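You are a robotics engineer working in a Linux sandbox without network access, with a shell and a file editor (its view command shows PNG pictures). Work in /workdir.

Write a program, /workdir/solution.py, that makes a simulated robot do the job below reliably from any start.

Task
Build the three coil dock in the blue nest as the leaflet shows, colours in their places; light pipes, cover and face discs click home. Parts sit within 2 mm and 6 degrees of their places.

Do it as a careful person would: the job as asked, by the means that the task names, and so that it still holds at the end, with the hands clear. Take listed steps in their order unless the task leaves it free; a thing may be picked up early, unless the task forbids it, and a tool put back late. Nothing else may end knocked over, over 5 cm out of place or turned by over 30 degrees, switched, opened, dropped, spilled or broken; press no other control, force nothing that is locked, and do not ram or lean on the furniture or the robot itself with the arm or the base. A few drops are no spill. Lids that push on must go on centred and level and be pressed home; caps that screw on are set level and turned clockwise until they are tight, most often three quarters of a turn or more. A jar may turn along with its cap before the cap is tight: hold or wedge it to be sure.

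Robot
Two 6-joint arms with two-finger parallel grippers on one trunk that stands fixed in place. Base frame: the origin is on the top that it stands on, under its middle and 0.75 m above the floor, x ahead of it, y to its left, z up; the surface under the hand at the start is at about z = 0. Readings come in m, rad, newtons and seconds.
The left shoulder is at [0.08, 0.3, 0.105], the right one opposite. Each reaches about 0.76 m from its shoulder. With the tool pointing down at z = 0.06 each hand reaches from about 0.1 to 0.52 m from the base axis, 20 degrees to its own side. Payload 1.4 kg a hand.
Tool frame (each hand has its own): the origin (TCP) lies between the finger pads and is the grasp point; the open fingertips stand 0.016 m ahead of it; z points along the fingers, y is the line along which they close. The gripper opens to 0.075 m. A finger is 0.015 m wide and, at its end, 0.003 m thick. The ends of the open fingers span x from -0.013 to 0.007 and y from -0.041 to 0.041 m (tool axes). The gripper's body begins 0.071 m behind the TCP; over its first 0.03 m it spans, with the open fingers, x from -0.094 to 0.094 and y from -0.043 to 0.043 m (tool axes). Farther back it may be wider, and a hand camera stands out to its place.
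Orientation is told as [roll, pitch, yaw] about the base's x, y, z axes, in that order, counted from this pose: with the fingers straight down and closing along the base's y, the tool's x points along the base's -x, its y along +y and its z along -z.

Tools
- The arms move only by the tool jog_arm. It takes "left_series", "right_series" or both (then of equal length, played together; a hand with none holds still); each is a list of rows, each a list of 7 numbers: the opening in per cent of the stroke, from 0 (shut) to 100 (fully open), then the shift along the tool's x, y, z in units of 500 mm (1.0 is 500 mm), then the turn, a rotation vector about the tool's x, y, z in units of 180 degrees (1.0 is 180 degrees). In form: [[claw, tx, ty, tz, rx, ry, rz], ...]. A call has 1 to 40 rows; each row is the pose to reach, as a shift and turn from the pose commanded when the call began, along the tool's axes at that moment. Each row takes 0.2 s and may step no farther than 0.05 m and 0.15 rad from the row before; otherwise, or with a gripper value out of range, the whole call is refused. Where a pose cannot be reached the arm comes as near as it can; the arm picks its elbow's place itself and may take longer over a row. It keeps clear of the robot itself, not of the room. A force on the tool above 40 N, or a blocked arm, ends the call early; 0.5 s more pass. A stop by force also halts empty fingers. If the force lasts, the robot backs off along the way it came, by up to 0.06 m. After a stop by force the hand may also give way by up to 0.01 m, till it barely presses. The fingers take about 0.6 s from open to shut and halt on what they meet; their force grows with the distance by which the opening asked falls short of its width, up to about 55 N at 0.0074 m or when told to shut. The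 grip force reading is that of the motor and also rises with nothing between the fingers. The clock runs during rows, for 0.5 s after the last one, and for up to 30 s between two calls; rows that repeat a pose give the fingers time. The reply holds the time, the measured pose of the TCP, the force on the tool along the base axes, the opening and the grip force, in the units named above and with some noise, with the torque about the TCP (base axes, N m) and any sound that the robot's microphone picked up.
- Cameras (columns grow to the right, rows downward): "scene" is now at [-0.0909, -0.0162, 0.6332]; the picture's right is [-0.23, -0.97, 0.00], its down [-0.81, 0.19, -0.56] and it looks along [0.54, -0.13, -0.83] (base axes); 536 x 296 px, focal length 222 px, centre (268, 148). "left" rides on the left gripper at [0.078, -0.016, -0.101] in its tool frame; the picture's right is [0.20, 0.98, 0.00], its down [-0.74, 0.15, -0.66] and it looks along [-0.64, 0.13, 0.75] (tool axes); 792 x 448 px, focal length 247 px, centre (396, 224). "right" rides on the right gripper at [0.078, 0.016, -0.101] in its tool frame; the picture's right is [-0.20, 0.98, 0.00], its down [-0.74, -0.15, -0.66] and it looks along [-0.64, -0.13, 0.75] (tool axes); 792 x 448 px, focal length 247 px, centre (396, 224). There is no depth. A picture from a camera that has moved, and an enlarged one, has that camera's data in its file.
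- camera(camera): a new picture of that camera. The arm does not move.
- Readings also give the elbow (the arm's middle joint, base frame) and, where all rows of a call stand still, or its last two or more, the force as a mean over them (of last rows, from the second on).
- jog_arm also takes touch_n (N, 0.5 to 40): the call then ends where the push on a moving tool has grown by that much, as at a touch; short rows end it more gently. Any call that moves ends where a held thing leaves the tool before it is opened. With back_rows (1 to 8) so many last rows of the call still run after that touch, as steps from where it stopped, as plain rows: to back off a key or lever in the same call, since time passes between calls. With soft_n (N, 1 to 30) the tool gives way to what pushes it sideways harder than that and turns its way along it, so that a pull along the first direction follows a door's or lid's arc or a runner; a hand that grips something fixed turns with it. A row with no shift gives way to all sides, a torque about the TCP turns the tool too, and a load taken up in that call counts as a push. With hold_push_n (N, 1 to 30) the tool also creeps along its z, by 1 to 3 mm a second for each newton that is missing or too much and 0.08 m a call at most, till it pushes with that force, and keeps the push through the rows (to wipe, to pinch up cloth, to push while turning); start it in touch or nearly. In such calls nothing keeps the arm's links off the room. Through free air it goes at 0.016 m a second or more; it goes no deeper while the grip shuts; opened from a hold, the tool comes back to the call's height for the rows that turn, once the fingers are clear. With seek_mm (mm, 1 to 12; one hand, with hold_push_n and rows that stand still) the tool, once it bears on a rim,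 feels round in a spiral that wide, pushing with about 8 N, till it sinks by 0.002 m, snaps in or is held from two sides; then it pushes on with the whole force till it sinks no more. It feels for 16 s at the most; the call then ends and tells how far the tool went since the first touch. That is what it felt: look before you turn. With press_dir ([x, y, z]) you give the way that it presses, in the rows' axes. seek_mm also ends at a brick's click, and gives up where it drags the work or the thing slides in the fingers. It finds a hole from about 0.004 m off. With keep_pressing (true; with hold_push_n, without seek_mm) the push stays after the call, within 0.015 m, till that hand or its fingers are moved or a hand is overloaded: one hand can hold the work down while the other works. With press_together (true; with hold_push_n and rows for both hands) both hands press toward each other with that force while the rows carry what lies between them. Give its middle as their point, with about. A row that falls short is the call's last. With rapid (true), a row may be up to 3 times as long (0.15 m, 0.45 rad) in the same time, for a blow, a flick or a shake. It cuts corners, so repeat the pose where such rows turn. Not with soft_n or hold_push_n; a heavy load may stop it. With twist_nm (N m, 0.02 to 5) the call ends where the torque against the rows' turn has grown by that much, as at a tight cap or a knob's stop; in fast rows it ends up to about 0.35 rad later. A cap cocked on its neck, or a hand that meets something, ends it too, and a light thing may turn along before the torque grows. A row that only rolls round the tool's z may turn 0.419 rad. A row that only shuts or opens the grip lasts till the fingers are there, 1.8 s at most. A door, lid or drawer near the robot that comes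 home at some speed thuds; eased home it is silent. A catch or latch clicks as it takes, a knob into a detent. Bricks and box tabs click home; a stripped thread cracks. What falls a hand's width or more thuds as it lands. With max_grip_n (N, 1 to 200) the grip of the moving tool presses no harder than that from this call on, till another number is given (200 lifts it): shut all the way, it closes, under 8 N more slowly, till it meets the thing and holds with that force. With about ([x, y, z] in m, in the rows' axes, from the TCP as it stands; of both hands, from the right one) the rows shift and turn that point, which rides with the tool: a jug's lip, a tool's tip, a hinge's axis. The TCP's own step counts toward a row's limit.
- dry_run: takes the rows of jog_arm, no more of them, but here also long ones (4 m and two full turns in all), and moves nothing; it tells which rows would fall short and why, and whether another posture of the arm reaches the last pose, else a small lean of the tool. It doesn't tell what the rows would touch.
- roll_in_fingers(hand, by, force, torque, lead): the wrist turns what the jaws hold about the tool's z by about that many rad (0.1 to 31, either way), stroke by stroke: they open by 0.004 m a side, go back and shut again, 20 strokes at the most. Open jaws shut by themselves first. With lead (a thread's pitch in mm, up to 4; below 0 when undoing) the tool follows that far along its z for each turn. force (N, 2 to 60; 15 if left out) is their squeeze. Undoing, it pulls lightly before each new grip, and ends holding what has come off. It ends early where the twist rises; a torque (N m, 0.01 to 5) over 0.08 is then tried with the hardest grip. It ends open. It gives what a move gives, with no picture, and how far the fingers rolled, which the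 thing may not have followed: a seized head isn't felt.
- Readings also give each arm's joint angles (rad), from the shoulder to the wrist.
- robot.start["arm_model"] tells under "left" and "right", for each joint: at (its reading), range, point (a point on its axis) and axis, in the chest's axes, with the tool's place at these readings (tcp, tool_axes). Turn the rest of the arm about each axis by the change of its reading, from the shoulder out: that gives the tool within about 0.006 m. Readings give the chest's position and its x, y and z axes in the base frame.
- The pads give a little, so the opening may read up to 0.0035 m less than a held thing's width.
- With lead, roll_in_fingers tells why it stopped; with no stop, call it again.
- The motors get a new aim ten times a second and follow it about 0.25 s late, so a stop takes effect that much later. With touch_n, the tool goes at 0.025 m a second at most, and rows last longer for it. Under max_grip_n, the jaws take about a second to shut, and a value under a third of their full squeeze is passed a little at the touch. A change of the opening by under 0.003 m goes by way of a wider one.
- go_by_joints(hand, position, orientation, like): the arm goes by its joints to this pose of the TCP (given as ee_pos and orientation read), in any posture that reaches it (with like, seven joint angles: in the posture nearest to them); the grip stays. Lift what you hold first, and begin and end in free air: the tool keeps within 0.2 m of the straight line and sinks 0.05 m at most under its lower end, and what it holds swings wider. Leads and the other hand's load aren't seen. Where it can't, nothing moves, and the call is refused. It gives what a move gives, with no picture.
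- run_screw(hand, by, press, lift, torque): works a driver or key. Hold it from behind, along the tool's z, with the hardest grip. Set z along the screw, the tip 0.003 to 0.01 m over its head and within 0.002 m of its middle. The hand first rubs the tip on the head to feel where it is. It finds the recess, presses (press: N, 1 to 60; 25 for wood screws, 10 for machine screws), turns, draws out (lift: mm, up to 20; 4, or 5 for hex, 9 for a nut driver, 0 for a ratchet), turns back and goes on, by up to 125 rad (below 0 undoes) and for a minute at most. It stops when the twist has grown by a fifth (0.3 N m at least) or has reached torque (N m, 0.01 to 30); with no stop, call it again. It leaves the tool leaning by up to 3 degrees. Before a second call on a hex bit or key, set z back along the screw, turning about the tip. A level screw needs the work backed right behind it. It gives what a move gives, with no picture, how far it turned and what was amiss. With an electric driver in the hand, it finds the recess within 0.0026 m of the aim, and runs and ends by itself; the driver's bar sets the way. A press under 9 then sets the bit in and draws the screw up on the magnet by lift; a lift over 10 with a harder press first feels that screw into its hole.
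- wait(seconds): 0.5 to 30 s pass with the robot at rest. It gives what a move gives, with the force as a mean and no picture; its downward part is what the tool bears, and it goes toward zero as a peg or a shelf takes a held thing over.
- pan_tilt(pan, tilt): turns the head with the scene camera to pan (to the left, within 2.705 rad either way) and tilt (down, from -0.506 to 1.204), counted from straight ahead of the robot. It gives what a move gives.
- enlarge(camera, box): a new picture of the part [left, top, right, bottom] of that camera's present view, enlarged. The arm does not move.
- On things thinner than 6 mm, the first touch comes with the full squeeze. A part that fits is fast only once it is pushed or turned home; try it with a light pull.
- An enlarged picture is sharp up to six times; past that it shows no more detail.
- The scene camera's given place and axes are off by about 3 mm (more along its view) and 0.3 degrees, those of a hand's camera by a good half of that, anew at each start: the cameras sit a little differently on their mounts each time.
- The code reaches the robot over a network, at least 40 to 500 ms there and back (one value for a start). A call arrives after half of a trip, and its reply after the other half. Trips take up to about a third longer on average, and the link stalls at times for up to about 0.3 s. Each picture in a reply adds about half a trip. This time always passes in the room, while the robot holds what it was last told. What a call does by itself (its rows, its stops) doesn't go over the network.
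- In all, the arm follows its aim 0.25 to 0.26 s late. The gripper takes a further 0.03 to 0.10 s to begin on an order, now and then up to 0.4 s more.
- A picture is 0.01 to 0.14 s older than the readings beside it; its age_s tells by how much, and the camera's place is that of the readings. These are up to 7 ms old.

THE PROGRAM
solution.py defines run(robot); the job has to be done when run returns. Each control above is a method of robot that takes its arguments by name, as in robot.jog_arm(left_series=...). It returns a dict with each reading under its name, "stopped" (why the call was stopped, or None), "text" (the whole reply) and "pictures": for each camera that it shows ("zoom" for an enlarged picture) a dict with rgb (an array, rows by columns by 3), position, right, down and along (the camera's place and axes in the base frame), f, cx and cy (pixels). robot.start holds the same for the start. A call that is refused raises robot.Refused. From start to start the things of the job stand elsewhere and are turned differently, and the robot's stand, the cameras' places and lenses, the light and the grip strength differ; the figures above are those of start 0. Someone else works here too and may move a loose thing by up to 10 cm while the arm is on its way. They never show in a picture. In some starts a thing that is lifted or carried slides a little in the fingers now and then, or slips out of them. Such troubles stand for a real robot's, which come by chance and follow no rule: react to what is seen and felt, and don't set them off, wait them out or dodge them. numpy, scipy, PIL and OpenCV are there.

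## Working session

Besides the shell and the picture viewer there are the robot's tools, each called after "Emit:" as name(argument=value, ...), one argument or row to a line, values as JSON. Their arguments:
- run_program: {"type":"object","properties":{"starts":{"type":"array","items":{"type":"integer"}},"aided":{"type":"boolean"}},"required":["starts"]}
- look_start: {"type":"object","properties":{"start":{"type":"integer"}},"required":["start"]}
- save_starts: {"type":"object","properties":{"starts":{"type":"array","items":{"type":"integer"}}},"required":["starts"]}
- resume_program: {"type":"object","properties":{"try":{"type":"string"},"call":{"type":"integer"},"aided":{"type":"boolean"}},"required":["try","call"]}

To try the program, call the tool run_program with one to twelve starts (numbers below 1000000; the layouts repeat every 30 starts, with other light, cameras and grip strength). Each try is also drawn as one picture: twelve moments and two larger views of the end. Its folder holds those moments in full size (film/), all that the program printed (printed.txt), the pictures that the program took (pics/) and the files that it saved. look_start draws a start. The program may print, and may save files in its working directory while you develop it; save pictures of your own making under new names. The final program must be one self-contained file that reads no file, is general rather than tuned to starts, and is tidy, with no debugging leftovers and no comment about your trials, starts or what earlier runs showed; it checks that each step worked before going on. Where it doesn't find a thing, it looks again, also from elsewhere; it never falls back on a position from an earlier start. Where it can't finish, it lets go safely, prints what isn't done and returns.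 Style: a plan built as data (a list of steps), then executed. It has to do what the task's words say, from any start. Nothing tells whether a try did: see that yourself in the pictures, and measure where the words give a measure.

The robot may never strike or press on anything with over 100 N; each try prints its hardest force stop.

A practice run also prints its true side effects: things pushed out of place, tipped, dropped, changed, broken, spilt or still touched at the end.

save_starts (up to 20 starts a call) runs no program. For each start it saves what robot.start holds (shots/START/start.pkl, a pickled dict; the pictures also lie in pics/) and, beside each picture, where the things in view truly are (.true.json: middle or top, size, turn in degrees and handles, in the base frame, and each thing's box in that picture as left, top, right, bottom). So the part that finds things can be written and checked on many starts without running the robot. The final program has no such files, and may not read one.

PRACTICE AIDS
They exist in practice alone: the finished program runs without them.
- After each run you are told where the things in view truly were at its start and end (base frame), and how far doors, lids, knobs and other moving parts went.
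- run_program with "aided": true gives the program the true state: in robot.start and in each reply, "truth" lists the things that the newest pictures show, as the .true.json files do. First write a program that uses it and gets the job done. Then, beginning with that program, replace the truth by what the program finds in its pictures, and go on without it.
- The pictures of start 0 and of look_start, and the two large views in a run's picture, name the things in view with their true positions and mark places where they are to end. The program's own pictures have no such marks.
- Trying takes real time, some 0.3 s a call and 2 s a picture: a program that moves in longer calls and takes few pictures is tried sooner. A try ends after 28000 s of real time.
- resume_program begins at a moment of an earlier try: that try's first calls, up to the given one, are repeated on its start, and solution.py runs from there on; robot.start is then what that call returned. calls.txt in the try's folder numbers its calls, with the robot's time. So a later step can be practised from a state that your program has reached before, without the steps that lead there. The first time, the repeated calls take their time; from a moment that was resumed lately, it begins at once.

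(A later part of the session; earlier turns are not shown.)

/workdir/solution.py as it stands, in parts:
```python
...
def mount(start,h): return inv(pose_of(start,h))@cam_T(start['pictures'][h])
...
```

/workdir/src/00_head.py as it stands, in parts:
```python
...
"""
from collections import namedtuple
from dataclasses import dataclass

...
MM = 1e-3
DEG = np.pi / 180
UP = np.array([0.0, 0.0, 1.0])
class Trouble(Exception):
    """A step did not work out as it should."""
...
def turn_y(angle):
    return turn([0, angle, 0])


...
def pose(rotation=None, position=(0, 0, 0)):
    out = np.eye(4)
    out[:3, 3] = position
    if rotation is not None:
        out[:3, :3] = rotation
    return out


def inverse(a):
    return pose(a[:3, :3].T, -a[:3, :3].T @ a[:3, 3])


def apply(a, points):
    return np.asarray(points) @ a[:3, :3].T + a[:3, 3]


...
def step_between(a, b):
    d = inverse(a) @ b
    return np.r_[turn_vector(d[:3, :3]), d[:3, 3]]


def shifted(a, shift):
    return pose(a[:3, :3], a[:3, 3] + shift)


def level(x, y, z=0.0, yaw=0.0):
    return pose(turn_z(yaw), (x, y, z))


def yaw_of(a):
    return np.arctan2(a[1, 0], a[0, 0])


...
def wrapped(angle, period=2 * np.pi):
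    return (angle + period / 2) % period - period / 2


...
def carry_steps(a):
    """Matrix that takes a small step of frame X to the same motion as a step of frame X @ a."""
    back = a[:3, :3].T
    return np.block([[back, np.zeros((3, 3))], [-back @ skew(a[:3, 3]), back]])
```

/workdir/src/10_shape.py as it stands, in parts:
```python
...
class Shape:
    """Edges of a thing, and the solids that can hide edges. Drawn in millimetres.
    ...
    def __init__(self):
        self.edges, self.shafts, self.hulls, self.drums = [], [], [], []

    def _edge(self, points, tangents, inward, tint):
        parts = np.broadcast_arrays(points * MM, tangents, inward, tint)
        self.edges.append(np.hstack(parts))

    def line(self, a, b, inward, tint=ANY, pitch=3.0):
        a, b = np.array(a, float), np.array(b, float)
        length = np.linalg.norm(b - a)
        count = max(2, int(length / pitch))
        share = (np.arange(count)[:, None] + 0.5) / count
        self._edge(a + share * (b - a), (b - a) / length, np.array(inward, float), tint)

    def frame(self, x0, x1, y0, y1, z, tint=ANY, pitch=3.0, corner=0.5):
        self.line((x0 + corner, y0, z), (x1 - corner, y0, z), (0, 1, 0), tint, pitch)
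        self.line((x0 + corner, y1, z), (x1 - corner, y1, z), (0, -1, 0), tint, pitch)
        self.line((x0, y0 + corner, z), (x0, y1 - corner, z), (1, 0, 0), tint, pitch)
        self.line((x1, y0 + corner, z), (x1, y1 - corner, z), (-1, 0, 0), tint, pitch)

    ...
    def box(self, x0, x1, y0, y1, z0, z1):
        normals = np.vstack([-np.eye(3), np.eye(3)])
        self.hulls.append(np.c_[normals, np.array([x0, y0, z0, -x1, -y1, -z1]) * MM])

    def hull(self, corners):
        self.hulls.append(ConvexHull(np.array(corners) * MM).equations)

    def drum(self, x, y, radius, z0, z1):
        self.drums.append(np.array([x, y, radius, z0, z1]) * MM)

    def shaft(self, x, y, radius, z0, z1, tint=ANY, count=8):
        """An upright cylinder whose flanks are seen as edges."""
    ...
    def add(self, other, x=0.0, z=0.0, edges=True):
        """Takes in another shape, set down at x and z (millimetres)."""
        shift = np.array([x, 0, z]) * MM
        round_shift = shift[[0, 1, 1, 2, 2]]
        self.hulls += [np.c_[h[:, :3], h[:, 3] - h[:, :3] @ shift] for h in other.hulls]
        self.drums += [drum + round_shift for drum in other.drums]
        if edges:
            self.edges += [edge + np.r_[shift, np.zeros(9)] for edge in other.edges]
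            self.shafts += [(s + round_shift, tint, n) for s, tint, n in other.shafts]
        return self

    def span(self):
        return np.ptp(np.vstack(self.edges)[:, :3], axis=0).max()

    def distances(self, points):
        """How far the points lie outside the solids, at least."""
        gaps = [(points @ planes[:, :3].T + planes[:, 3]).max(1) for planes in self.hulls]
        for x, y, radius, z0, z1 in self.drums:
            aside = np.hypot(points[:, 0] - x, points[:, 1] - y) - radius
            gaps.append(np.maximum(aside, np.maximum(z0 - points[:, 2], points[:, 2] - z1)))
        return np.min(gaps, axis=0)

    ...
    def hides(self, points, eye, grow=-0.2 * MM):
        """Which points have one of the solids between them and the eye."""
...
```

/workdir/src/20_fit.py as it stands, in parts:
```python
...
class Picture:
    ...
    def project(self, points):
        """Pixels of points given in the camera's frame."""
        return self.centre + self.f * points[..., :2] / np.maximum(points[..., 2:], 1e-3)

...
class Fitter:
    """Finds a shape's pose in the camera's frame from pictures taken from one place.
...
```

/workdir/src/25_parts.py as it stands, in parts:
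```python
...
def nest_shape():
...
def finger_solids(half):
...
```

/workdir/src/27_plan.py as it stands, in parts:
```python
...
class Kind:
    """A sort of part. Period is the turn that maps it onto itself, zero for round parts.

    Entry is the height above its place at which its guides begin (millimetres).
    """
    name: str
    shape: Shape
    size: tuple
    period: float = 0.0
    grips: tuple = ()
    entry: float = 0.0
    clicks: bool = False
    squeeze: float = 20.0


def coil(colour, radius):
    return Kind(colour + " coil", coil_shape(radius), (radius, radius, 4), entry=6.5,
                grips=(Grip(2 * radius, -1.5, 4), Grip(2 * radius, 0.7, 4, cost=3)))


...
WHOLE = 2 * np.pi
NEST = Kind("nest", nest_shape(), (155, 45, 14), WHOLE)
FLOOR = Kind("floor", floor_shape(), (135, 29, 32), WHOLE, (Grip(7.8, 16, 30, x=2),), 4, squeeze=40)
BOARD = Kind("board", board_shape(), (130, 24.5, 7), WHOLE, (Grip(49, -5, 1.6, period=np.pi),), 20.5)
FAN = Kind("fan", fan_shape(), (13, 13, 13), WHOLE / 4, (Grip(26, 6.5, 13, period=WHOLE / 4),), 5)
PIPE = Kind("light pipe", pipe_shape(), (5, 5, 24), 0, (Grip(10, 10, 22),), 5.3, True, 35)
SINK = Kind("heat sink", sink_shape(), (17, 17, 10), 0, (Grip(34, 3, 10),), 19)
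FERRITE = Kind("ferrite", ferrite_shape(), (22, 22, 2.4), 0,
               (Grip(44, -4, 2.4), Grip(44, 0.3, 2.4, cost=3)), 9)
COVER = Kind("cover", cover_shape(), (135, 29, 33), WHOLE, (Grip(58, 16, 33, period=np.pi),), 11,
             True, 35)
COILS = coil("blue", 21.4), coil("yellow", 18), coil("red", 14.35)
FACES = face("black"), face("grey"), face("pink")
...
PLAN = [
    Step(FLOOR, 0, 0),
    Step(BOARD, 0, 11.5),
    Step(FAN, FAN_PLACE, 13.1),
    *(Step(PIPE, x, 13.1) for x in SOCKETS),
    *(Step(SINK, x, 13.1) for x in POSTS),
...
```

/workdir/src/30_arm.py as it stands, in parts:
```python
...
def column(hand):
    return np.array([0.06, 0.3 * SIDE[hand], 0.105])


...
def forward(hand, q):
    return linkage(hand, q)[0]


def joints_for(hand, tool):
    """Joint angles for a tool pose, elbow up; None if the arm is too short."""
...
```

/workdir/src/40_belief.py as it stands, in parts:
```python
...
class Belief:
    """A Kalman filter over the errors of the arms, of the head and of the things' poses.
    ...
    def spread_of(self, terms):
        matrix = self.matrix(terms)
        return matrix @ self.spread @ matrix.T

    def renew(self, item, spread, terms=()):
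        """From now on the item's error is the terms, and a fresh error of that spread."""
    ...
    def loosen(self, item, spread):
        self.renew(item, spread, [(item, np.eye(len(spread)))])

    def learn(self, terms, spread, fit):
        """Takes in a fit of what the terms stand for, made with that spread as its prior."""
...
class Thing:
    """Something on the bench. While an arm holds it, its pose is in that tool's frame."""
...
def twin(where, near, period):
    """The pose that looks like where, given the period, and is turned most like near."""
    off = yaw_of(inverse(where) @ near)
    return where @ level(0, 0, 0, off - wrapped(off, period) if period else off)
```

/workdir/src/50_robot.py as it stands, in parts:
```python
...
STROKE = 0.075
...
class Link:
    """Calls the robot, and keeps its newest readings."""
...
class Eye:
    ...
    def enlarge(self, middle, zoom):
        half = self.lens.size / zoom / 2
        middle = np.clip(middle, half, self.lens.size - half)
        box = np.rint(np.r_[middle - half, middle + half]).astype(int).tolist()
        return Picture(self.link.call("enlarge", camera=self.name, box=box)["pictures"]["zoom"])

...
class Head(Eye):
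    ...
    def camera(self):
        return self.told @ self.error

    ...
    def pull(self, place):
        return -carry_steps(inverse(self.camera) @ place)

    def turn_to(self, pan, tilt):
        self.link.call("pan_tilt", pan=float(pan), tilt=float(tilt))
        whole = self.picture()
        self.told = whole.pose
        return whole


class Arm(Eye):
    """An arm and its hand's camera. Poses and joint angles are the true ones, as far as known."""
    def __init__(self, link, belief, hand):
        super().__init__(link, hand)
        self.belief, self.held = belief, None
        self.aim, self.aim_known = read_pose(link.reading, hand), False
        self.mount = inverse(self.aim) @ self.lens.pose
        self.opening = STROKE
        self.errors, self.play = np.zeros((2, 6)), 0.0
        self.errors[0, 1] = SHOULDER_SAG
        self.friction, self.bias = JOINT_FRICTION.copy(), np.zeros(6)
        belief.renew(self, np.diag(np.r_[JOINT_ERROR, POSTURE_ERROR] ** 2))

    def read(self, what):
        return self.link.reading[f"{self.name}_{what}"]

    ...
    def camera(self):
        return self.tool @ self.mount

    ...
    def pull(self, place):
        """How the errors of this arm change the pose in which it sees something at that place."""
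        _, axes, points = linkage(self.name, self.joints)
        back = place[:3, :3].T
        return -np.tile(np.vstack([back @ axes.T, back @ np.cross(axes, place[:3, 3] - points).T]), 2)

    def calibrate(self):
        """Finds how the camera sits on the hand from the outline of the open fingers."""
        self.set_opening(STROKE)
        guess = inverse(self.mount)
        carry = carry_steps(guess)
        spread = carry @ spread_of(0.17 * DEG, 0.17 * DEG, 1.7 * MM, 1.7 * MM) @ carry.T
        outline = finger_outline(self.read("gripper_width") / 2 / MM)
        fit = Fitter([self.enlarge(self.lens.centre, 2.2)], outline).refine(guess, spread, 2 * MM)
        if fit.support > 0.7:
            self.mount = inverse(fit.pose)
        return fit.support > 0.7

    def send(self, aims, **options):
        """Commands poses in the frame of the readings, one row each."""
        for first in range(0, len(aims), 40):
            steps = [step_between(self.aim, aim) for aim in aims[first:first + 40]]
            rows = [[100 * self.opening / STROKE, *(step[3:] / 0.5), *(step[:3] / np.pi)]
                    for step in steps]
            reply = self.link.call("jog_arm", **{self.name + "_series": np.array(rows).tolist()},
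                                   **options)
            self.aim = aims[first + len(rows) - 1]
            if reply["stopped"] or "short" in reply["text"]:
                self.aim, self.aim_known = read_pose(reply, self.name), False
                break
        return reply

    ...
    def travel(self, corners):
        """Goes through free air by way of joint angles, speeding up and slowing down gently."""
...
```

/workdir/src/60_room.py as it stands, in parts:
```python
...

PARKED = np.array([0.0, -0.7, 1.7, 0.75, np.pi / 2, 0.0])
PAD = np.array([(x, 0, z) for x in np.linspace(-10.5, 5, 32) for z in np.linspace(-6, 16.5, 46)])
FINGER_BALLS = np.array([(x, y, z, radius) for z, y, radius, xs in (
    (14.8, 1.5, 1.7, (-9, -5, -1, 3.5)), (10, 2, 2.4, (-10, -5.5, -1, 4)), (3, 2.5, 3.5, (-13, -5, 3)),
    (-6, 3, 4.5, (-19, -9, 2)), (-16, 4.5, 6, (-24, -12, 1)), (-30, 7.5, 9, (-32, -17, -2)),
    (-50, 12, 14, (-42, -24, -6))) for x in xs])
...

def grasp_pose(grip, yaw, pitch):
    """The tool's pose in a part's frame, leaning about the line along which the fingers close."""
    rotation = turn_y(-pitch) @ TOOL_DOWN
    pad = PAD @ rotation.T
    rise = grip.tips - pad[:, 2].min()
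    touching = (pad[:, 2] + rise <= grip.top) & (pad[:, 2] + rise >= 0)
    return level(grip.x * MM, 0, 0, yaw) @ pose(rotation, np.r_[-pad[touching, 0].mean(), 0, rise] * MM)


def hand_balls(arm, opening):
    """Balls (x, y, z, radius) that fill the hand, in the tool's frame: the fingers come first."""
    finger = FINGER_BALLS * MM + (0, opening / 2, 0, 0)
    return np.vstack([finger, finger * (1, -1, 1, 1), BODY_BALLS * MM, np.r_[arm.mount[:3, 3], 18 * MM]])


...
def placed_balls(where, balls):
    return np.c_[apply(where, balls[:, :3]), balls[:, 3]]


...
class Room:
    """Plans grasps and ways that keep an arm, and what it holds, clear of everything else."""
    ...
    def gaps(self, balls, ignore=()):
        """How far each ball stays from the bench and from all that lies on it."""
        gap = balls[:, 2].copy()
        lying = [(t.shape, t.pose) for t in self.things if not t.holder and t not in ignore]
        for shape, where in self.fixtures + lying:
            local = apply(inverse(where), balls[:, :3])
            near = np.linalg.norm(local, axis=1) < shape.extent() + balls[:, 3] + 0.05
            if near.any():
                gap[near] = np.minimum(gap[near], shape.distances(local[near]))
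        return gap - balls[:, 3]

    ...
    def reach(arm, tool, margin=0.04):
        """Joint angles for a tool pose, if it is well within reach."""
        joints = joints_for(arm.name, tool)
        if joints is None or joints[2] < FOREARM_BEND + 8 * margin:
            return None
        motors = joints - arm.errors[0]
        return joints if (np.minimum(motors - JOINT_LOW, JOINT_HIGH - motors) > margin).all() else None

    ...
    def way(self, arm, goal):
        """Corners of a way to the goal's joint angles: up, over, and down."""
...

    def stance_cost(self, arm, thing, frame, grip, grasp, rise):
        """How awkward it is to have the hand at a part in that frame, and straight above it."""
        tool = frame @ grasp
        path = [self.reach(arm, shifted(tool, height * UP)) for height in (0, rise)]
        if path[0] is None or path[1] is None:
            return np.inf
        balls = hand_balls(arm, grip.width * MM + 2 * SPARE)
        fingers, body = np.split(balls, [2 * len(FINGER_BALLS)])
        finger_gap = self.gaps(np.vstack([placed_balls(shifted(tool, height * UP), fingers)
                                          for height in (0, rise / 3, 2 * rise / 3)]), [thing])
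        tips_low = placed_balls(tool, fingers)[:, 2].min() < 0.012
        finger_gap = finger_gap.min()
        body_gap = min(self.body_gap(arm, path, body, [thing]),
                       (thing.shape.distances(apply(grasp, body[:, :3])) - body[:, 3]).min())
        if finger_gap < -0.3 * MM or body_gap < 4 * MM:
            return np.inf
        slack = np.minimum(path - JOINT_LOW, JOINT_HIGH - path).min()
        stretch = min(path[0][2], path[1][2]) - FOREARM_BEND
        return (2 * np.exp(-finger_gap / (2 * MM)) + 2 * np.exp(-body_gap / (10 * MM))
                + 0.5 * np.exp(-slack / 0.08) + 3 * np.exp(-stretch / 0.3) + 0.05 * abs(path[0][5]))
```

```bash
cd /workdir && python - <<'E'
s=open('src/10_shape.py').read()
s=s.replace('''        self.edges, self.shafts, self.hulls, self.drums = [], [], [], []
''','''        self.edges, self.shafts, self.hulls, self.drums = [], [], [], []
        self.bounds = np.zeros((0, 3))

    def _enclose(self, corners):
        corners = np.vstack([self.bounds, corners])
        self.bounds = np.array([corners.min(0), corners.max(0)])
''')
s=s.replace('''np.array([x0, y0, z0, -x1, -y1, -z1]) * MM])
''','''np.array([x0, y0, z0, -x1, -y1, -z1]) * MM])
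        self._enclose(np.array([(x0, y0, z0), (x1, y1, z1)]) * MM)
''')
s=s.replace('''* MM).equations)
''','''* MM).equations)
        self._enclose(np.array(corners) * MM)
''')
s=s.replace('''        self.drums.append(np.array([x, y, radius, z0, z1]) * MM)
''','''        self.drums.append(np.array([x, y, radius, z0, z1]) * MM)
        self._enclose(np.array([(x - radius, y - radius, z0), (x + radius, y + radius, z1)]) * MM)
''')
s=s.replace('''        if edges:
''','''        self._enclose(other.bounds + shift)
        if edges:
''')
s=s.replace('''    def span(self):''','''    def corners(self, grow=0.0):
        return np.array(list(itertools.product(*(self.bounds + [[-grow], [grow]]).T)))

    def span(self):''')
open('src/10_shape.py','w').write(s)
s=open('src/00_head.py').read()
s=s.replace('from collections import namedtuple\n','import itertools\nfrom collections import namedtuple\n')
open('src/00_head.py','w').write(s)
s=open('src/50_robot.py').read()
s=s.replace('"short" in reply["text"]','"out of reach" in reply["text"]')
open('src/50_robot.py','w').write(s)
s=open('src/27_plan.py').read()
s=s.replace('''    Entry is the height above its place at which its guides begin (millimetres).
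''','''    Its guides begin at the height entry above its place; it is let go at the height drop.
''').replace('''    squeeze: float = 20.0
''','''    squeeze: float = 20.0
    drop: float = 0.0
''').replace('entry=6.5,\n','entry=6.5, drop=2,\n')
open('src/27_plan.py','w').write(s)
s=open('src/60_room.py').read()
s=s.replace('''            near = np.linalg.norm(local, axis=1) < shape.extent() + balls[:, 3] + 0.05
''','''            outside = np.maximum(shape.bounds[0] - local, local - shape.bounds[1]).max(1)
            near = outside < balls[:, 3] + 0.04
''')
s=s[:s.index('    def stance_cost(')]+'''    def stance_cost(self, arm, thing, frame, grip, grasp, rise):
        """How awkward it is to have the hand at a part in that frame, and up to rise above it."""
        tools = [above(frame, height) @ grasp for height in (0, rise / 3, rise)]
        path = [self.reach(arm, tool) for tool in tools[::2]]
        if path[0] is None or path[1] is None:
            return np.inf
        fingers, body = np.split(hand_balls(arm, grip.width * MM + 2 * SPARE), [2 * len(FINGER_BALLS)])
        finger_gap = self.gaps(np.vstack([placed_balls(tool, fingers) for tool in tools]), [thing]).min()
        body_gap = min(self.body_gap(arm, path, body, [thing]),
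                       (thing.shape.distances(apply(grasp, body[:, :3])) - body[:, 3]).min())
        if finger_gap < -0.5 * MM or body_gap < 4 * MM:
            return np.inf
        slack = np.minimum(path - JOINT_LOW, JOINT_HIGH - path).min()
        stretch = min(path[0][2], path[1][2]) - FOREARM_BEND
        return (2 * np.exp(-finger_gap / (2 * MM)) + 2 * np.exp(-body_gap / (10 * MM))
                + 0.5 * np.exp(-slack / 0.08) + 3 * np.exp(-stretch / 0.3) + 0.05 * abs(path[0][5]))

    def carry(self, thing, source, target, rise, pitches=PITCHES):
        """The handiest way for one arm to take a part from one frame to another, or None."""
        best = None
        for pitch, grip, arm in itertools.product(pitches, thing.kind.grips, self.arms):
            base = grip.cost + 2.5 * (pitch / 0.5) ** 2
            if best and base >= best.cost:
                continue
            yaws = np.arange(0, WHOLE - 0.01, grip.period or 15 * DEG)
            grasps = [grasp_pose(grip, yaw, pitch) for yaw in yaws]
            takes = [self.stance_cost(arm, thing, source, grip, g, hover_of(thing, grip)) for g in grasps]
            if min(takes) == np.inf:
                continue
            puts = [self.stance_cost(arm, thing, target, grip, g, rise) for g in grasps]
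            for i, j in itertools.product(range(len(yaws)), repeat=2):
                cost, period = base + takes[i] + puts[j], thing.kind.period
                alike = not period or abs(wrapped(yaws[j] - yaws[i], period)) < 0.01
                if alike and cost < (best.cost if best else np.inf):
                    best = Carry(cost, arm, grip, grasps[i], source,
                                 target @ level(0, 0, 0, yaws[j] - yaws[i]))
        return best
'''
s=s.replace('''def grasp_pose(grip''','''Carry = namedtuple("Carry", "cost arm grip grasp source target")


def above(frame, height):
    return frame @ level(0, 0, height)


def hover_of(thing, grip):
    """How far above its grasp the hand first stops to look at a part."""
    return (thing.kind.size[2] - grip.tips + 22) * MM


def grasp_pose(grip''')
s=s.replace('''PARKED =''','''SPARE = 5 * MM
PITCHES = np.radians([0, 8, -8, 15, -15, 22, -22, 28, 34, -30])
PARKED =''')
open('src/60_room.py','w').write(s)
E
cat > src/80_work.py <<'E'


# ---------------------------------------------------------------- the work

SLID = spread_of(5 * DEG, 3 * DEG, 3 * MM, 3 * MM)
PUSHED = spread_of(1 * DEG, 6 * DEG, 8 * MM, 2 * MM)


class Builder:
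    def __init__(self, robot):
        self.link, self.belief = Link(robot), Belief()
        self.head = Head(self.link, self.belief)
        self.arms = [Arm(self.link, self.belief, hand) for hand in HANDS]
        self.things, self.dock = [], None
        self.room = Room(self.arms, self.things)

    # ---- looking

    def blinds(self, eye, thing):
        """What may stand between the eye and a thing, with poses in the camera's frame."""
        back = inverse(eye.camera)
        solids = [(t.shape, t.place) for t in self.things if t is not thing] + self.room.fixtures
        if eye is not self.head:
            solids.append((finger_solids(eye.read("gripper_width") / 2 / MM), eye.tool))
        points = apply(thing.place, np.vstack(thing.shape.edges)[::3, :3])
        return [(shape, back @ where) for shape, where in solids if shape.hides(
            apply(inverse(where), points), apply(inverse(where), eye.camera[:3, 3]), 8 * MM).any()]

    def sight(self, eye, pictures, thing, doubt=None):
        """Fits a thing where it is expected, or else within the doubt, and learns from the fit."""
        view = inverse(eye.camera) @ thing.place
        terms = [(thing, np.eye(6))] + ([] if thing.holder else [(eye, eye.pull(thing.place))])
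        spread = self.belief.spread_of(terms) + fit_noise(thing.shape, view)
        fitter = Fitter(pictures, thing.shape, self.blinds(eye, thing))
        fit = fitter.locate(view, spread)
        if doubt is not None and fit.support < 0.8:
            wider = fitter.locate(view, spread + doubt)
            if wider.support > max(fit.support + 0.07, 0.5):
                self.belief.loosen(thing, doubt)
                fit, spread = wider, spread + doubt
        seen = fit.support > 0.5 and fit.count > 20
        if seen:
            self.belief.learn(terms, spread, fit)
        return fit if seen else None

    def look(self, arm, thing, margin, doubt=None):
        """Takes a picture of one thing, with so much room round it, and fits it."""
        picture = arm.picture(apply(thing.place, thing.shape.corners(margin)))
        return self.sight(arm, [picture], thing, doubt)

    # ---- moving

    def go(self, arm, tool):
        """Takes an arm through free air to a pose; the other arm makes room first."""
        for other in self.arms:
            if other is not arm:
                self.park(other)
        joints = joints_for(arm.name, tool)
        if joints is None:
            raise Trouble(f"the {arm.name} arm cannot reach")
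        arm.travel(self.room.way(arm, joints))

    def park(self, arm):
        if np.abs(arm.joints - PARKED).max() > 0.1:
            arm.travel(self.room.way(arm, PARKED))

    def find_bearings(self, arm):
        """A first look at the nest tells the arm how far its readings are off."""
        if not arm.oriented:
            self.go(arm, self.room.lookout(arm, self.dock))
            if not self.sight(arm, [arm.picture()], self.dock):
                raise Trouble(f"the {arm.name} hand does not see the nest")
            arm.oriented = True

    # ---- taking a part

    def take(self, thing, carry):
        arm, grip, kind = carry.arm, carry.grip, thing.kind

        def tool_at(height):
            return above(twin(thing.pose, carry.source, kind.period), height) @ carry.grasp

        self.find_bearings(arm)
        arm.opening = min(STROKE, grip.width * MM + 2 * SPARE + 0.02)
        self.go(arm, tool_at(hover_of(thing, grip)))
        if not self.look(arm, thing, 15 * MM, PUSHED):
            raise Trouble(f"the {kind.name} is not where it was seen")
        arm.opening = min(STROKE, grip.width * MM + 2 * SPARE)
        arm.line(tool_at(hover_of(thing, grip) - 17 * MM))
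        self.look(arm, thing, 4 * MM)
        arm.line(tool_at(0), 5 * MM)
        self.look(arm, thing, 3 * MM)
        off = step_between(tool_at(0), arm.tool)
        if np.linalg.norm(off[3:]) > 1 * MM:
            arm.line(tool_at(0))
        arm.set_opening(0, max_grip_n=kind.squeeze)
        if abs(arm.read("gripper_width") - grip.width * MM + 1.5 * MM) > 3 * MM:
            raise Trouble(f"the fingers did not close on the {kind.name}")
        self.attach(arm, thing, grip)
        arm.line(shifted(arm.tool, hover_of(thing, grip) * UP), 5 * MM)
        if not self.look(arm, thing, 3 * MM, SLID):
            raise Trouble(f"the {kind.name} is not in the fingers")

    def attach(self, arm, thing, grip):
        """The part now rides with the tool, centred and squared by the fingers."""
        terms = [(thing, np.eye(6)), (arm, arm.pull(thing.pose))]
        held = inverse(arm.tool) @ thing.pose
        middle = (grip.x * MM, 0, (max(grip.tips, 0) + grip.top) / 2 * MM)
        held[1, 3] -= apply(held, middle)[1]
        thing.pose, thing.holder, arm.held = held, arm, thing
        self.belief.renew(thing, spread_of(1 * DEG, 1.5 * DEG, 0.6 * MM, 0.4 * MM), terms)

    def let_go(self, arm, grip):
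        thing = arm.held
        place = thing.place
        self.belief.renew(thing, spread_of(1 * DEG, 1 * DEG, 1 * MM, 1 * MM),
                          [(thing, np.eye(6)), (arm, -arm.pull(place))])
        thing.pose, thing.holder, arm.held = place, None, None
        arm.set_opening(grip.width * MM + 8 * MM)

    # ---- putting a part in its place

    def seat_of(self, step):
        return self.dock.pose @ level(step.x * MM, 0, (NEST_TOP + step.z) * MM)

    def look_at_dock(self, arm):
        """One picture of the dock and of the part in the hand."""
        length = np.linspace(-0.155, 0.155, 32)
        points = apply(self.dock.pose, [(x, y, 0.015) for x in length for y in (-0.045, 0.045)])
        local = apply(inverse(arm.camera), points)
        shown = (local[:, 2] > 0.05) & (np.abs(local[:, :2]) < local[:, 2:] * (0.95, 0.55)).all(1)
        pictures = [arm.picture(np.vstack([points[shown], arm.tool[:3, 3]]))]
        if not self.sight(arm, pictures, self.dock):
            raise Trouble("the dock is not seen clearly")
        return pictures

    def put(self, step, thing, carry):
        arm, kind = carry.arm, thing.kind

        def seat():
            return twin(self.seat_of(step), carry.target @ inverse(carry.source) @ source, kind.period)

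        def tool_at(height):
            return above(seat(), height * MM) @ inverse(thing.pose)

        def off():
            return step_between(seat(), thing.place)

        source = carry.source @ carry.grasp @ inverse(thing.pose)
        clear = max(kind.entry, self.dock.shape.bounds[1, 2] / MM - NEST_TOP - step.z
                    if kind.size[0] > 100 else 0)
        self.go(arm, tool_at(clear + 14))
        pictures = self.look_at_dock(arm)
        if not self.look(arm, thing, 3 * MM, SLID):
            raise Trouble(f"the {kind.name} is not in the fingers")
        arm.line(tool_at(clear + 4), 4 * MM)
        for _ in range(4):
            self.sight(arm, self.look_at_dock(arm), thing, SLID)
            if np.linalg.norm(off()[3:5]) < 0.6 * MM:
                break
            arm.line(tool_at(kind.entry + 3), 4 * MM)
        arm.line(tool_at(max(kind.drop, kind.entry - 5)), 2 * MM, free=False)
        reply = arm.line(tool_at(kind.drop), 3 * MM, free=False, push=0 if kind.drop else 3)
        if kind.clicks:
            for push in (8, 14, 20, 26):
                if "click" in reply["text"]:
                    break
                reply = arm.line(tool_at(0), free=False, push=push)
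            arm.line(tool_at(0), free=False)
        self.sight(arm, self.look_at_dock(arm), thing, SLID)
        place = seat()
        self.let_go(arm, carry.grip)
        arm.line(shifted(arm.tool, (kind.size[2] - carry.grip.tips + 12) * MM * UP), 5 * MM)
        self.check(arm, step, thing, place)

    def check(self, arm, step, thing, seat):
        """Makes sure that the part sits in its place."""
        thing.pose = seat
        carry = carry_steps(inverse(self.dock.pose) @ seat)
        self.belief.renew(thing, spread_of(2 * DEG, 1 * DEG, 0.4 * MM, 2 * MM), [(self.dock, carry)])
        pictures = self.look_at_dock(arm)
        if not self.look(arm, thing, 5 * MM, SLID):
            raise Trouble(f"the {thing.kind.name} is not seen in its place")
        self.things.remove(thing)
        self.dock.shape.add(thing.shape, step.x, NEST_TOP + step.z, edges=thing.kind is not SINK)
        return step_between(twin(self.seat_of(step), thing.pose, thing.kind.period), thing.pose)

    def fit(self, step):
        rise = (step.kind.entry + 14) * MM + (25 * MM if step.kind is COVER else 0)
        target = above(self.seat_of(step), step.kind.drop * MM)
        options = [(self.room.carry(t, t.pose, target, rise), t) for t in self.things if t.kind is step.kind]
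        options = [(carry, thing) for carry, thing in options if carry]
        if not options:
            raise Trouble(f"no arm can bring a {step.kind.name}")
        carry, thing = min(options, key=lambda option: option[0].cost)
        self.take(thing, carry)
        self.put(step, thing, carry)


def fit_noise(shape, view):
    """How far a fit may be off although it lies on the edges."""
    ray = view[:3, :3].T @ view[:3, 3]
    angle = 0.25 * MM / shape.span()
    noise = spread_of(angle + 0.05 * DEG, angle, 0.1 * MM, 0.1 * MM)
    noise[3:, 3:] += np.outer(ray, ray) * (0.6 * angle + 0.002) ** 2
    return noise
E
python - <<'E'
s=open('/workdir/src/50_robot.py').read()
s=s.replace('self.belief, self.held = belief, None','self.belief, self.held, self.oriented = belief, None, False')
open('/workdir/src/50_robot.py','w').write(s)
s=open('/workdir/src/60_room.py').read()
s=s.replace('''    def stance_cost(''','''    def lookout(self, arm, thing):
        """A tool pose from which the hand's camera sees a thing well."""
        toward = thing.pose[:3, 3] - column(arm.name)
        bearing, best = np.arctan2(toward[1], toward[0]), None
        for back, height, pitch in itertools.product((0.0, 0.04, 0.08, 0.14, 0.2), (0.12, 0.15), PITCHES):
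            tool = level(*thing.pose[:2, 3], 0, bearing) @ pose(turn_y(-pitch) @ TOOL_DOWN, (-back, 0, height))
            joints = self.reach(arm, tool)
            if joints is not None and self.body_gap(arm, [joints], hand_balls(arm, STROKE)) > 0.025:
                seen = apply(inverse(tool @ arm.mount), thing.pose[:3, 3])
                cost = abs(np.arctan2(seen[1], seen[2]) + 0.4) + 3 * back + height + abs(pitch)
                best = (cost, tool) if best is None or cost < best[0] else best
        if best is None:
            raise Trouble(f"the {arm.name} hand cannot get near the {thing.kind.name}")
        return best[1]

    def stance_cost(''')
open('/workdir/src/60_room.py','w').write(s)
E
mkdir -p hooks && cat > hooks/log.py <<'E'


# ======================= development hooks (not part of the final program)
import pickle, time, os, traceback, json
np.set_printoptions(precision=2, suppress=True, linewidth=220)
LOG = open("log.txt", "w", buffering=1); os.makedirs("ov", exist_ok=True); T0 = time.time()
class D: calls = 0; n = 0; truth = {}; B = None; keep = True
def log(*a): print("[%d %.0fs]" % (D.calls, time.time() - T0), *a, file=LOG)
def fmt(s): return "r(%.1f %.1f %.1f) t(%.1f %.1f %.1f)" % (*(s[:3] / DEG), *(s[3:] / MM))
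_call = Link.call
def call(self, control, **k):
    r = _call(self, control, **k); D.calls += 1
    if "truth" in r and r["truth"]: D.last_truth = r["truth"]["things"] if isinstance(r["truth"], dict) else r["truth"]
    extra = [l for l in r["text"].split("\n") if not l.startswith(("time_s", "left_", "right_", "chest", "head pan", "left joints", "right joints", "taken")) and "times; it has" not in l and l.strip()]
    if extra or r.get("stopped"): log("  !!", control, r.get("stopped"), extra)
    return r
Link.call = call
def overlay(fitter, where):
    seen = {id(p): r for p, r in fitter.seen(where)}; p = fitter.pictures[0]
    im = (255 * (p.rgb / 255.) ** .7).astype("uint8").copy()
    if id(p) in seen:
        for u, v in p.project(apply(where, seen[id(p)][:, :3])):
            cv2.circle(im, (int((u - .5) * 16), int((v - .5) * 16)), 14, (255, 0, 0), -1, cv2.LINE_AA, 4)
    return im
_locate = Fitter.locate
def locate(self, guess, spread):
    f = _locate(self, guess, spread); D.fits.append((self, guess, spread, f)); return f
Fitter.locate = locate; D.fits = []
_sight = Builder.sight
def sight(self, eye, pictures, thing, doubt=None):
    D.fits = []; t = time.process_time(); r = _sight(self, eye, pictures, thing, doubt); D.n += 1
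    F, g, sp, f = D.fits[-1] if r is None or r is D.fits[-1][3] else D.fits[0]
    log("  see#%d" % D.n, eye.name, thing.kind.name, "HELD" if thing.holder else "", "OK" if r else "FAIL", " ".join("%.2f" % x[3].support for x in D.fits), "n=%d" % f.count, fmt(f.step), "cpu %.1f" % (time.process_time() - t))
    if D.keep:
        cv2.imwrite("ov/%03d.jpg" % D.n, overlay(F, f.pose)[..., ::-1], [cv2.IMWRITE_JPEG_QUALITY, 85])
        pickle.dump(dict(kind=thing.kind.name, held=bool(thing.holder), pics=[dict(png=cv2.imencode(".png", p.rgb)[1], f=p.f, c=p.centre, pose=p.pose) for p in pictures], guess=g, spread=sp, pose=f.pose, support=f.support,
                         blinds=[(s.hulls, s.drums, w) for s, w in F.blinds], tool=inverse(eye.mount) if eye is not self.head else None), open("ov/%03d.pkl" % D.n, "wb"))
    return r
Builder.sight = sight
_follow = Arm.follow
def follow(self, path, push=0.0, free=True, **k):
    before = self.motors; r = _follow(self, path, push, free, **k)
    goal = forward(self.name, path[-1]); e = self.tool[:3, 3] - goal[:3, 3]
    F = r.get(self.name + "_mean force", r[self.name + "_ft_force"])
    log("  move", self.name, "n=%d" % len(path), "push %g" % push if push else "", "at", np.round(self.tool[:3, 3] / MM, 1), "err", np.round(e / MM, 1), "dq", np.round((self.joints - path[-1]) * 1e3).astype(int), "mv", np.round((self.motors - before) * 1e3).astype(int), "F", np.round(F, 0), "w %.1f" % (self.read("gripper_width") / MM))
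    return r
Arm.follow = follow
_open = Arm.set_opening
def set_opening(self, o, **k):
    r = _open(self, o, **k); log("  grip", self.name, "%.1f -> %.1f" % (o / MM, self.read("gripper_width") / MM), "N", self.read("finger_force")); return r
Arm.set_opening = set_opening
_take = Builder.take
def take(self, thing, c):
    t = c.source @ c.grasp; u = c.target @ c.grasp
    log("TAKE", thing.kind.name, thing.pose[:3, 3].round(3).tolist(), c.arm.name, "cost %.1f" % c.cost, "pitch %.0f" % (np.arcsin(-c.grasp[2, 0]) / DEG), "yaw %.0f -> %.0f" % (yaw_of(t @ pose(TOOL_DOWN)) / DEG, yaw_of(u @ pose(TOOL_DOWN)) / DEG))
    return _take(self, thing, c)
Builder.take = take
_check = Builder.check
def check(self, arm, step, thing, seat):
    r = _check(self, arm, step, thing, seat); log("CHECK", thing.kind.name, fmt(r), "errs", np.round(arm.errors[0] * 1e3), "fric", np.round(arm.friction * 1e3), "bias", np.round(arm.bias * 1e3)); return r
Builder.check = check
E
cat > hooks/aided.py <<'E'
KINDS = {"dock floor": FLOOR, "green circuit board": BOARD, "small fan": FAN, "light pipe": PIPE, "finned heat sink": SINK, "ferrite disc": FERRITE, "blue rimmed coil": COILS[0], "yellow rimmed coil": COILS[1], "red rimmed coil": COILS[2], "white dock cover": COVER, "black face disc": FACES[0], "grey face disc": FACES[1], "pink face disc": FACES[2]}
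def truth_survey(B):
    found = {}; data = []
    def take_truth():
        for t in D.last_truth: found[(t["name"], round(t["centre"][0], 2), round(t["centre"][1], 2))] = t
    raw = lambda p: dict(png=cv2.imencode(".png", p.rgb)[1], f=p.f, c=p.centre, pose=p.pose)
    for pan in (0.62, -0.62):
        whole = B.head.turn_to(pan, 0.98); take_truth(); n = int(np.ceil(650 / whole.f)); tiles = []
        for i in range(n):
            for j in range(n):
                tiles.append(raw(B.head.enlarge(whole.size * ((i + .5) / n, (j + .5) / n), n * .97))); take_truth()
        data.append(dict(whole=raw(whole), tiles=tiles))
    pickle.dump(dict(views=data, truth=list(found.values()), reading={k: v for k, v in B.link.reading.items() if k not in ("pictures", "truth")}), open("survey.pkl", "wb"))
    return list(found.values())
def from_truth(B, T):
    red = [t for t in T if t["name"].startswith("red")][0]["centre"]; N = np.array([red[0] - .013, red[1] + .23])
    B.dock = Thing(NEST, level(*N, 0, -90 * DEG)); B.dock.shape = nest_shape(); B.things.append(B.dock)
    B.belief.renew(B.dock, spread_of(.1 * DEG, .5 * DEG, 2 * MM, .7 * MM))
    for t in T:
        if t["name"] in KINDS:
            k = KINDS[t["name"]]; th = Thing(k, level(*t["centre"][:2], t["centre"][2] - k.size[2] / 2 * MM if k is FLOOR else t["foot_top_z"][0], t["yaw"] * DEG)); B.things.append(th)
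            tilt = max(.3, t["tilt"]) * DEG
            B.belief.renew(th, spread_of(tilt, (1.5 if k.period or k is SINK else .3) * DEG, 2 * MM, .7 * MM + tilt * .01))
    s = Shape(); s.box(-108, 108, -68, 68, 0, 3); B.room.fixtures.append((s, level(N[0] - .025, N[1] - .305, 0, -90 * DEG)))
    s = Shape(); s.hull([(x, y, z) for y in (-225, 225) for x, z in ((0, 0), (75, 270), (200, 0))]); B.room.fixtures.append((s, level(N[0] + .2, N[1] + .035)))
    log("things", len(B.things), [t for t in T if t["name"] not in KINDS])
def run(robot):
    B = D.B = Builder(robot)
    try:
        for arm in B.arms: log("calibrated", arm.calibrate(), np.round(arm.mount[:3, 3] / MM, 1))
        for arm in B.arms: B.park(arm)
        from_truth(B, truth_survey(B))
        for step in PLAN:
            try: B.fit(step)
            except Trouble as e:
                log("TROUBLE", e)
                if "no arm can" not in str(e) or step.kind.size[0] > 100: break
        for arm in B.arms: B.park(arm)
    except Exception:
        log(traceback.format_exc())
E
cat > build.sh <<'E'
#!/bin/bash
# build.sh [hook ...]  -> solution.py
cd /workdir; cat src/*.py > solution.py; for h in "$@"; do cat hooks/$h.py >> solution.py; done; python -m py_compile solution.py && wc -l solution.py
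E
chmod +x build.sh; ./build.sh log aided
cat > /tmp/t.py <<'E'
import os; os.makedirs('/tmp/w',exist_ok=True); os.chdir('/tmp/w')
exec(open('/workdir/solution.py').read())
class R:
    class Refused(Exception): pass
def fake(n):
    R.start=pickle.load(open(f'/workdir/shots/{n}/start.pkl','rb')); B=Builder(R); T={}
    for c in('scene','left','right'):
        for t in json.load(open(f'/workdir/shots/{n}/pics/000_{c}.true.json'))['things']: T[(t['name'],*t['centre'])]=t
    from_truth(B,list(T.values())); return B
for n in (20,14,2,4):
    B=fake(n); t=time.time(); print(n,[len(B.room.way(a,PARKED)) for a in B.arms],forward('left',PARKED)[:3].round(2).tolist() if n==20 else '')
    for step in PLAN:
        rise=(step.kind.entry+14)*MM; tg=above(B.seat_of(step),step.kind.drop*MM)
        O=[(B.room.carry(x,x.pose,tg,rise),x) for x in B.things if x.kind is step.kind]
        print(step.kind.name[:5],[c and '%s %.1f p%.0f'%(c.arm.name[0],c.cost,np.arcsin(-c.grasp[2,0])/DEG) for c,x in O],end=' ')
        O=[o for o in O if o[0]]
        if O: B.things.remove(min(O,key=lambda o:o[0].cost)[1])
        B.dock.shape.add(step.kind.shape,step.x,NEST_TOP+step.z)
    print(time.time()-t)
E
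python /tmp/t.py
```

```text
1520 solution.py
20 [3, 3] [[-0.18, 0.0, 0.98, 0.31], [0.0, 1.0, 0.0, 0.3], [-0.98, 0.0, -0.18, 0.4]]
floor ['l 0.3 p-0'] board ['l 0.9 p8'] fan ['r 1.4 p8'] light ['r 0.6 p-0', 'r 0.4 p-0', 'r 0.5 p-0'] light ['r 0.5 p-0', 'r 0.4 p-0'] light ['r 0.5 p-0'] heat  ['r 1.1 p8', 'r 1.1 p-0', 'r 5.0 p-30'] heat  ['r 1.1 p-0', 'r 4.9 p-30'] heat  ['r 4.6 p-30'] ferri ['r 0.3 p-0', 'r 0.3 p-0'] ferri ['r 0.2 p-0'] ferri [] blue  ['r 0.4 p-0'] yello ['r 1.3 p8'] red c ['r 1.6 p-0'] cover ['l 1.2 p15'] black ['r 1.1 p-0'] grey  [] pink  [] 3.9781010150909424
14 [3, 3] 
floor ['r 0.1 p-0'] board ['r 2.3 p22'] fan ['r 1.0 p-0'] light ['r 0.3 p-0', 'l 1.1 p-8'] light ['r 1.5 p-8'] light [] heat  ['r 1.1 p-0', 'r 2.6 p-15', 'r 1.0 p-0'] heat  ['r 1.1 p-0', 'r 2.6 p-15'] heat  ['r 2.6 p-15'] ferri ['r 0.2 p-0', 'r 0.2 p-0', 'r 0.2 p-0'] ferri ['r 0.2 p-0', 'r 0.2 p-0'] ferri ['r 0.2 p-0'] blue  ['r 0.3 p-0'] yello ['r 1.3 p8'] red c ['r 1.6 p-0'] cover ['l 2.6 p22'] black ['r 3.7 p28'] grey  [] pink  [] 3.822976589202881
2 [3, 3] 
floor ['l 0.1 p-0'] board ['l 0.6 p-0'] fan ['r 3.6 p28'] light [] light [] light [] heat  ['r 2.3 p-8', 'l 1.9 p-8', 'l 1.1 p-0'] heat  ['r 1.7 p8', 'l 1.9 p-8'] heat  ['l 2.0 p-8'] ferri ['l 0.8 p-0', 'r 1.2 p-8', 'r 1.2 p-8'] ferri ['r 0.5 p-0', 'r 0.5 p-0'] ferri ['r 0.3 p-0'] blue  ['r 1.3 p-8'] yello ['r 1.5 p8'] red c ['r 1.7 p8'] cover ['l 0.7 p-8'] black ['r 2.9 p22'] grey  ['r 1.6 p8'] pink  ['r 1.2 p-0'] 4.829577922821045
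4 [3, 3] 
floor ['l 0.2 p-0'] board ['l 0.6 p-0'] fan ['l 4.8 p34'] light ['l 0.4 p-0', 'l 1.1 p-8'] light ['l 1.1 p-8'] light [] heat  ['l 1.2 p-0', 'l 2.3 p-15', None] heat  ['l 2.3 p-15', 'r 4.6 p34'] heat  ['r 2.0 p-8'] ferri ['l 0.3 p-0', 'l 0.4 p-0', 'l 0.8 p-8'] ferri ['l 0.3 p-0', 'l 0.7 p-8'] ferri ['l 0.8 p-8'] blue  ['l 0.6 p-0'] yello ['l 2.3 p-8'] red c ['l 1.7 p8'] cover ['l 0.7 p8'] black [None] grey  [] pink  [] 4.771227598190308
```

Emit:
run_program(
  starts=[20,14,25],
  aided=true,
)

```text
start 20: the program ran to its end; ended at 826 s after 463 calls; force stops 0; side effects: dk cover is still touched; picture: runs/011_start20/film.png
truly, at the start (base frame, m): dock floor middle [0.17, 0.138, 0.016], turned -83.0 degrees; green circuit board middle [0.335, 0.255, 0.018], turned -90.0 degrees; small fan middle [0.508, -0.383, 0.007], turned -130.0 degrees; finned heat sink middle [0.389, -0.537, 0.005], turned 168.0 degrees; ferrite disc middle [0.237, -0.305, 0.016], turned -90.0 degrees; blue rimmed coil middle [0.313, -0.38, 0.017], turned -90.0 degrees; finned heat sink middle [0.178, -0.171, 0.005], turned 132.0 degrees; ferrite disc middle [0.237, -0.38, 0.016], turned -90.0 degrees; yellow rimmed coil middle [0.313, -0.455, 0.017], turned -90.0 degrees; finned heat sink middle [0.523, -0.298, 0.005], turned 124.0 degrees; red rimmed coil middle [0.313, -0.305, 0.017], turned -90.0 degrees; light pipe middle [0.416, -0.028, 0.012], turned -27.0 degrees; light pipe middle [0.389, -0.147, 0.012], turned 130.0 degrees; light pipe middle [0.466, -0.373, 0.012], turned -119.0 degrees; white dock cover middle [0.526, 0.318, 0.017], turned 50.0 degrees; black face disc middle [0.23, -0.582, 0.005], turned -164.0 degrees
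truly, at the end (base frame, m): dock floor middle [0.3, -0.07, 0.026], turned -90.0 degrees; green circuit board middle [0.301, -0.07, 0.026], turned -90.0 degrees; small fan middle [0.301, 0.045, 0.03], turned 0.0 degrees; finned heat sink middle [0.3, -0.072, 0.029], turned 0.0 degrees; ferrite disc middle [0.301, -0.146, 0.035], turned -6.0 degrees; blue rimmed coil middle [0.301, 0.002, 0.038], turned 46.0 degrees; finned heat sink middle [0.3, 0.002, 0.029], turned 151.0 degrees; ferrite disc middle [0.301, -0.072, 0.035], turned 16.0 degrees; yellow rimmed coil middle [0.3, -0.072, 0.038], turned -15.0 degrees; finned heat sink middle [0.3, -0.146, 0.029], turned 156.0 degrees; ferrite disc middle [0.3, 0.002, 0.035], turned 62.0 degrees; red rimmed coil middle [0.3, -0.146, 0.038], turned -59.0 degrees; light pipe middle [0.301, -0.183, 0.036], turned -135.0 degrees; light pipe middle [0.301, -0.035, 0.036], turned 105.0 degrees; light pipe middle [0.301, -0.109, 0.036], turned 0.0 degrees; white dock cover middle [0.327, 0.3, 0.397], turned -1.0 degrees

start 14: the program ran to its end; ended at 486 s after 256 calls; force stops 0; side effects: dk sink0 is still touched; picture: runs/011_start14/film.png
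truly, at the start (base frame, m): dock floor middle [0.167, 0.013, 0.016], turned -69.0 degrees; green circuit board middle [0.321, 0.155, 0.018], turned -95.0 degrees; small fan middle [0.401, -0.416, 0.007], turned -56.0 degrees; finned heat sink middle [0.205, -0.678, 0.005], turned 40.0 degrees; ferrite disc middle [0.237, -0.405, 0.016], turned -90.0 degrees; blue rimmed coil middle [0.313, -0.48, 0.017], turned -90.0 degrees; finned heat sink middle [0.56, -0.51, 0.005], turned -8.0 degrees; ferrite disc middle [0.237, -0.48, 0.016], turned -90.0 degrees; yellow rimmed coil middle [0.313, -0.555, 0.017], turned -90.0 degrees; finned heat sink middle [0.089, -0.465, 0.005], turned 61.0 degrees; ferrite disc middle [0.237, -0.555, 0.016], turned -90.0 degrees; red rimmed coil middle [0.313, -0.405, 0.017], turned -90.0 degrees; light pipe middle [0.397, -0.209, 0.012], turned 123.0 degrees; light pipe middle [0.414, 0.084, 0.012], turned 168.0 degrees; white dock cover middle [0.548, 0.228, 0.017], turned -23.0 degrees; black face disc middle [0.478, -0.67, 0.005], turned 101.0 degrees
truly, at the end (base frame, m): dock floor middle [0.3, -0.17, 0.026], turned -90.0 degrees; green circuit board middle [0.3, -0.171, 0.026], turned -90.0 degrees; small fan middle [0.301, -0.057, 0.03], turned 0.0 degrees; finned heat sink middle [0.31, -0.3, 0.41], turned 58.0 degrees; ferrite disc middle [0.237, -0.405, 0.016], turned -90.0 degrees; blue rimmed coil middle [0.313, -0.48, 0.017], turned -90.0 degrees; finned heat sink middle [0.56, -0.51, 0.005], turned -8.0 degrees; ferrite disc middle [0.237, -0.48, 0.016], turned -90.0 degrees; yellow rimmed coil middle [0.313, -0.555, 0.017], turned -90.0 degrees; finned heat sink middle [0.3, -0.098, 0.029], turned -120.0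 degrees; ferrite disc middle [0.237, -0.555, 0.016], turned -90.0 degrees; red rimmed coil middle [0.313, -0.405, 0.017], turned -90.0 degrees; light pipe middle [0.299, -0.284, 0.036], turned 60.0 degrees; white dock cover middle [0.548, 0.228, 0.017], turned -23.0 degrees; black face disc middle [0.478, -0.67, 0.005], turned 101.0 degrees; grey face disc middle [0.411, -0.142, 0.005], turned 117.0 degrees

start 25: the program ran to its end; ended at 778 s after 466 calls; force stops 0; side effects: dk cover is still touched; picture: runs/011_start25/film.png
truly, at the start (base frame, m): dock floor middle [0.149, 0.027, 0.016], turned -95.0 degrees; green circuit board middle [0.335, 0.155, 0.018], turned -90.0 degrees; small fan middle [0.147, -0.417, 0.007], turned 0.0 degrees; finned heat sink middle [0.216, -0.229, 0.005], turned 84.0 degrees; ferrite disc middle [0.237, -0.405, 0.016], turned -90.0 degrees; blue rimmed coil middle [0.313, -0.48, 0.017], turned -90.0 degrees; finned heat sink middle [0.186, -0.32, 0.005], turned 87.0 degrees; ferrite disc middle [0.237, -0.48, 0.016], turned -90.0 degrees; yellow rimmed coil middle [0.313, -0.555, 0.017], turned -90.0 degrees; finned heat sink middle [0.417, -0.426, 0.005], turned -37.0 degrees; ferrite disc middle [0.237, -0.555, 0.016], turned -90.0 degrees; light pipe middle [0.487, -0.249, 0.012], turned -112.0 degrees; white dock cover middle [0.554, 0.18, 0.017], turned -3.0 degrees; black face disc middle [0.367, -0.616, 0.005], turned 180.0 degrees; grey face disc middle [0.418, -0.344, 0.005], turned 179.0 degrees; pink face disc middle [0.513, -0.641, 0.005], turned -175.0 degrees
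truly, at the end (base frame, m): dock floor middle [0.3, -0.17, 0.026], turned -90.0 degrees; green circuit board middle [0.3, -0.17, 0.026], turned -90.0 degrees; small fan middle [0.3, -0.056, 0.03], turned -180.0 degrees; ferrite disc middle [0.3, -0.172, 0.035], turned -1.0 degrees; blue rimmed coil middle [0.3, -0.098, 0.038], turned -7.0 degrees; finned heat sink middle [0.3, -0.245, 0.029], turned 148.0 degrees; yellow rimmed coil middle [0.3, -0.172, 0.038], turned -16.0 degrees; finned heat sink middle [0.3, -0.171, 0.029], turned 45.0 degrees; ferrite disc middle [0.3, -0.245, 0.035], turned 29.0 degrees; red rimmed coil middle [0.3, -0.245, 0.038], turned -45.0 degrees; light pipe middle [0.3, -0.135, 0.036], turned 45.0 degrees; light pipe middle [0.301, -0.288, 0.038], turned -175.0 degrees; light pipe middle [0.3, -0.209, 0.037], turned 77.0 degrees; white dock cover middle [0.317, 0.302, 0.396], turned 0.0 degrees; black face disc middle [0.367, -0.616, 0.005], turned 180.0 degrees; grey face disc middle [0.418, -0.344, 0.005], turned 179.0 degrees
```

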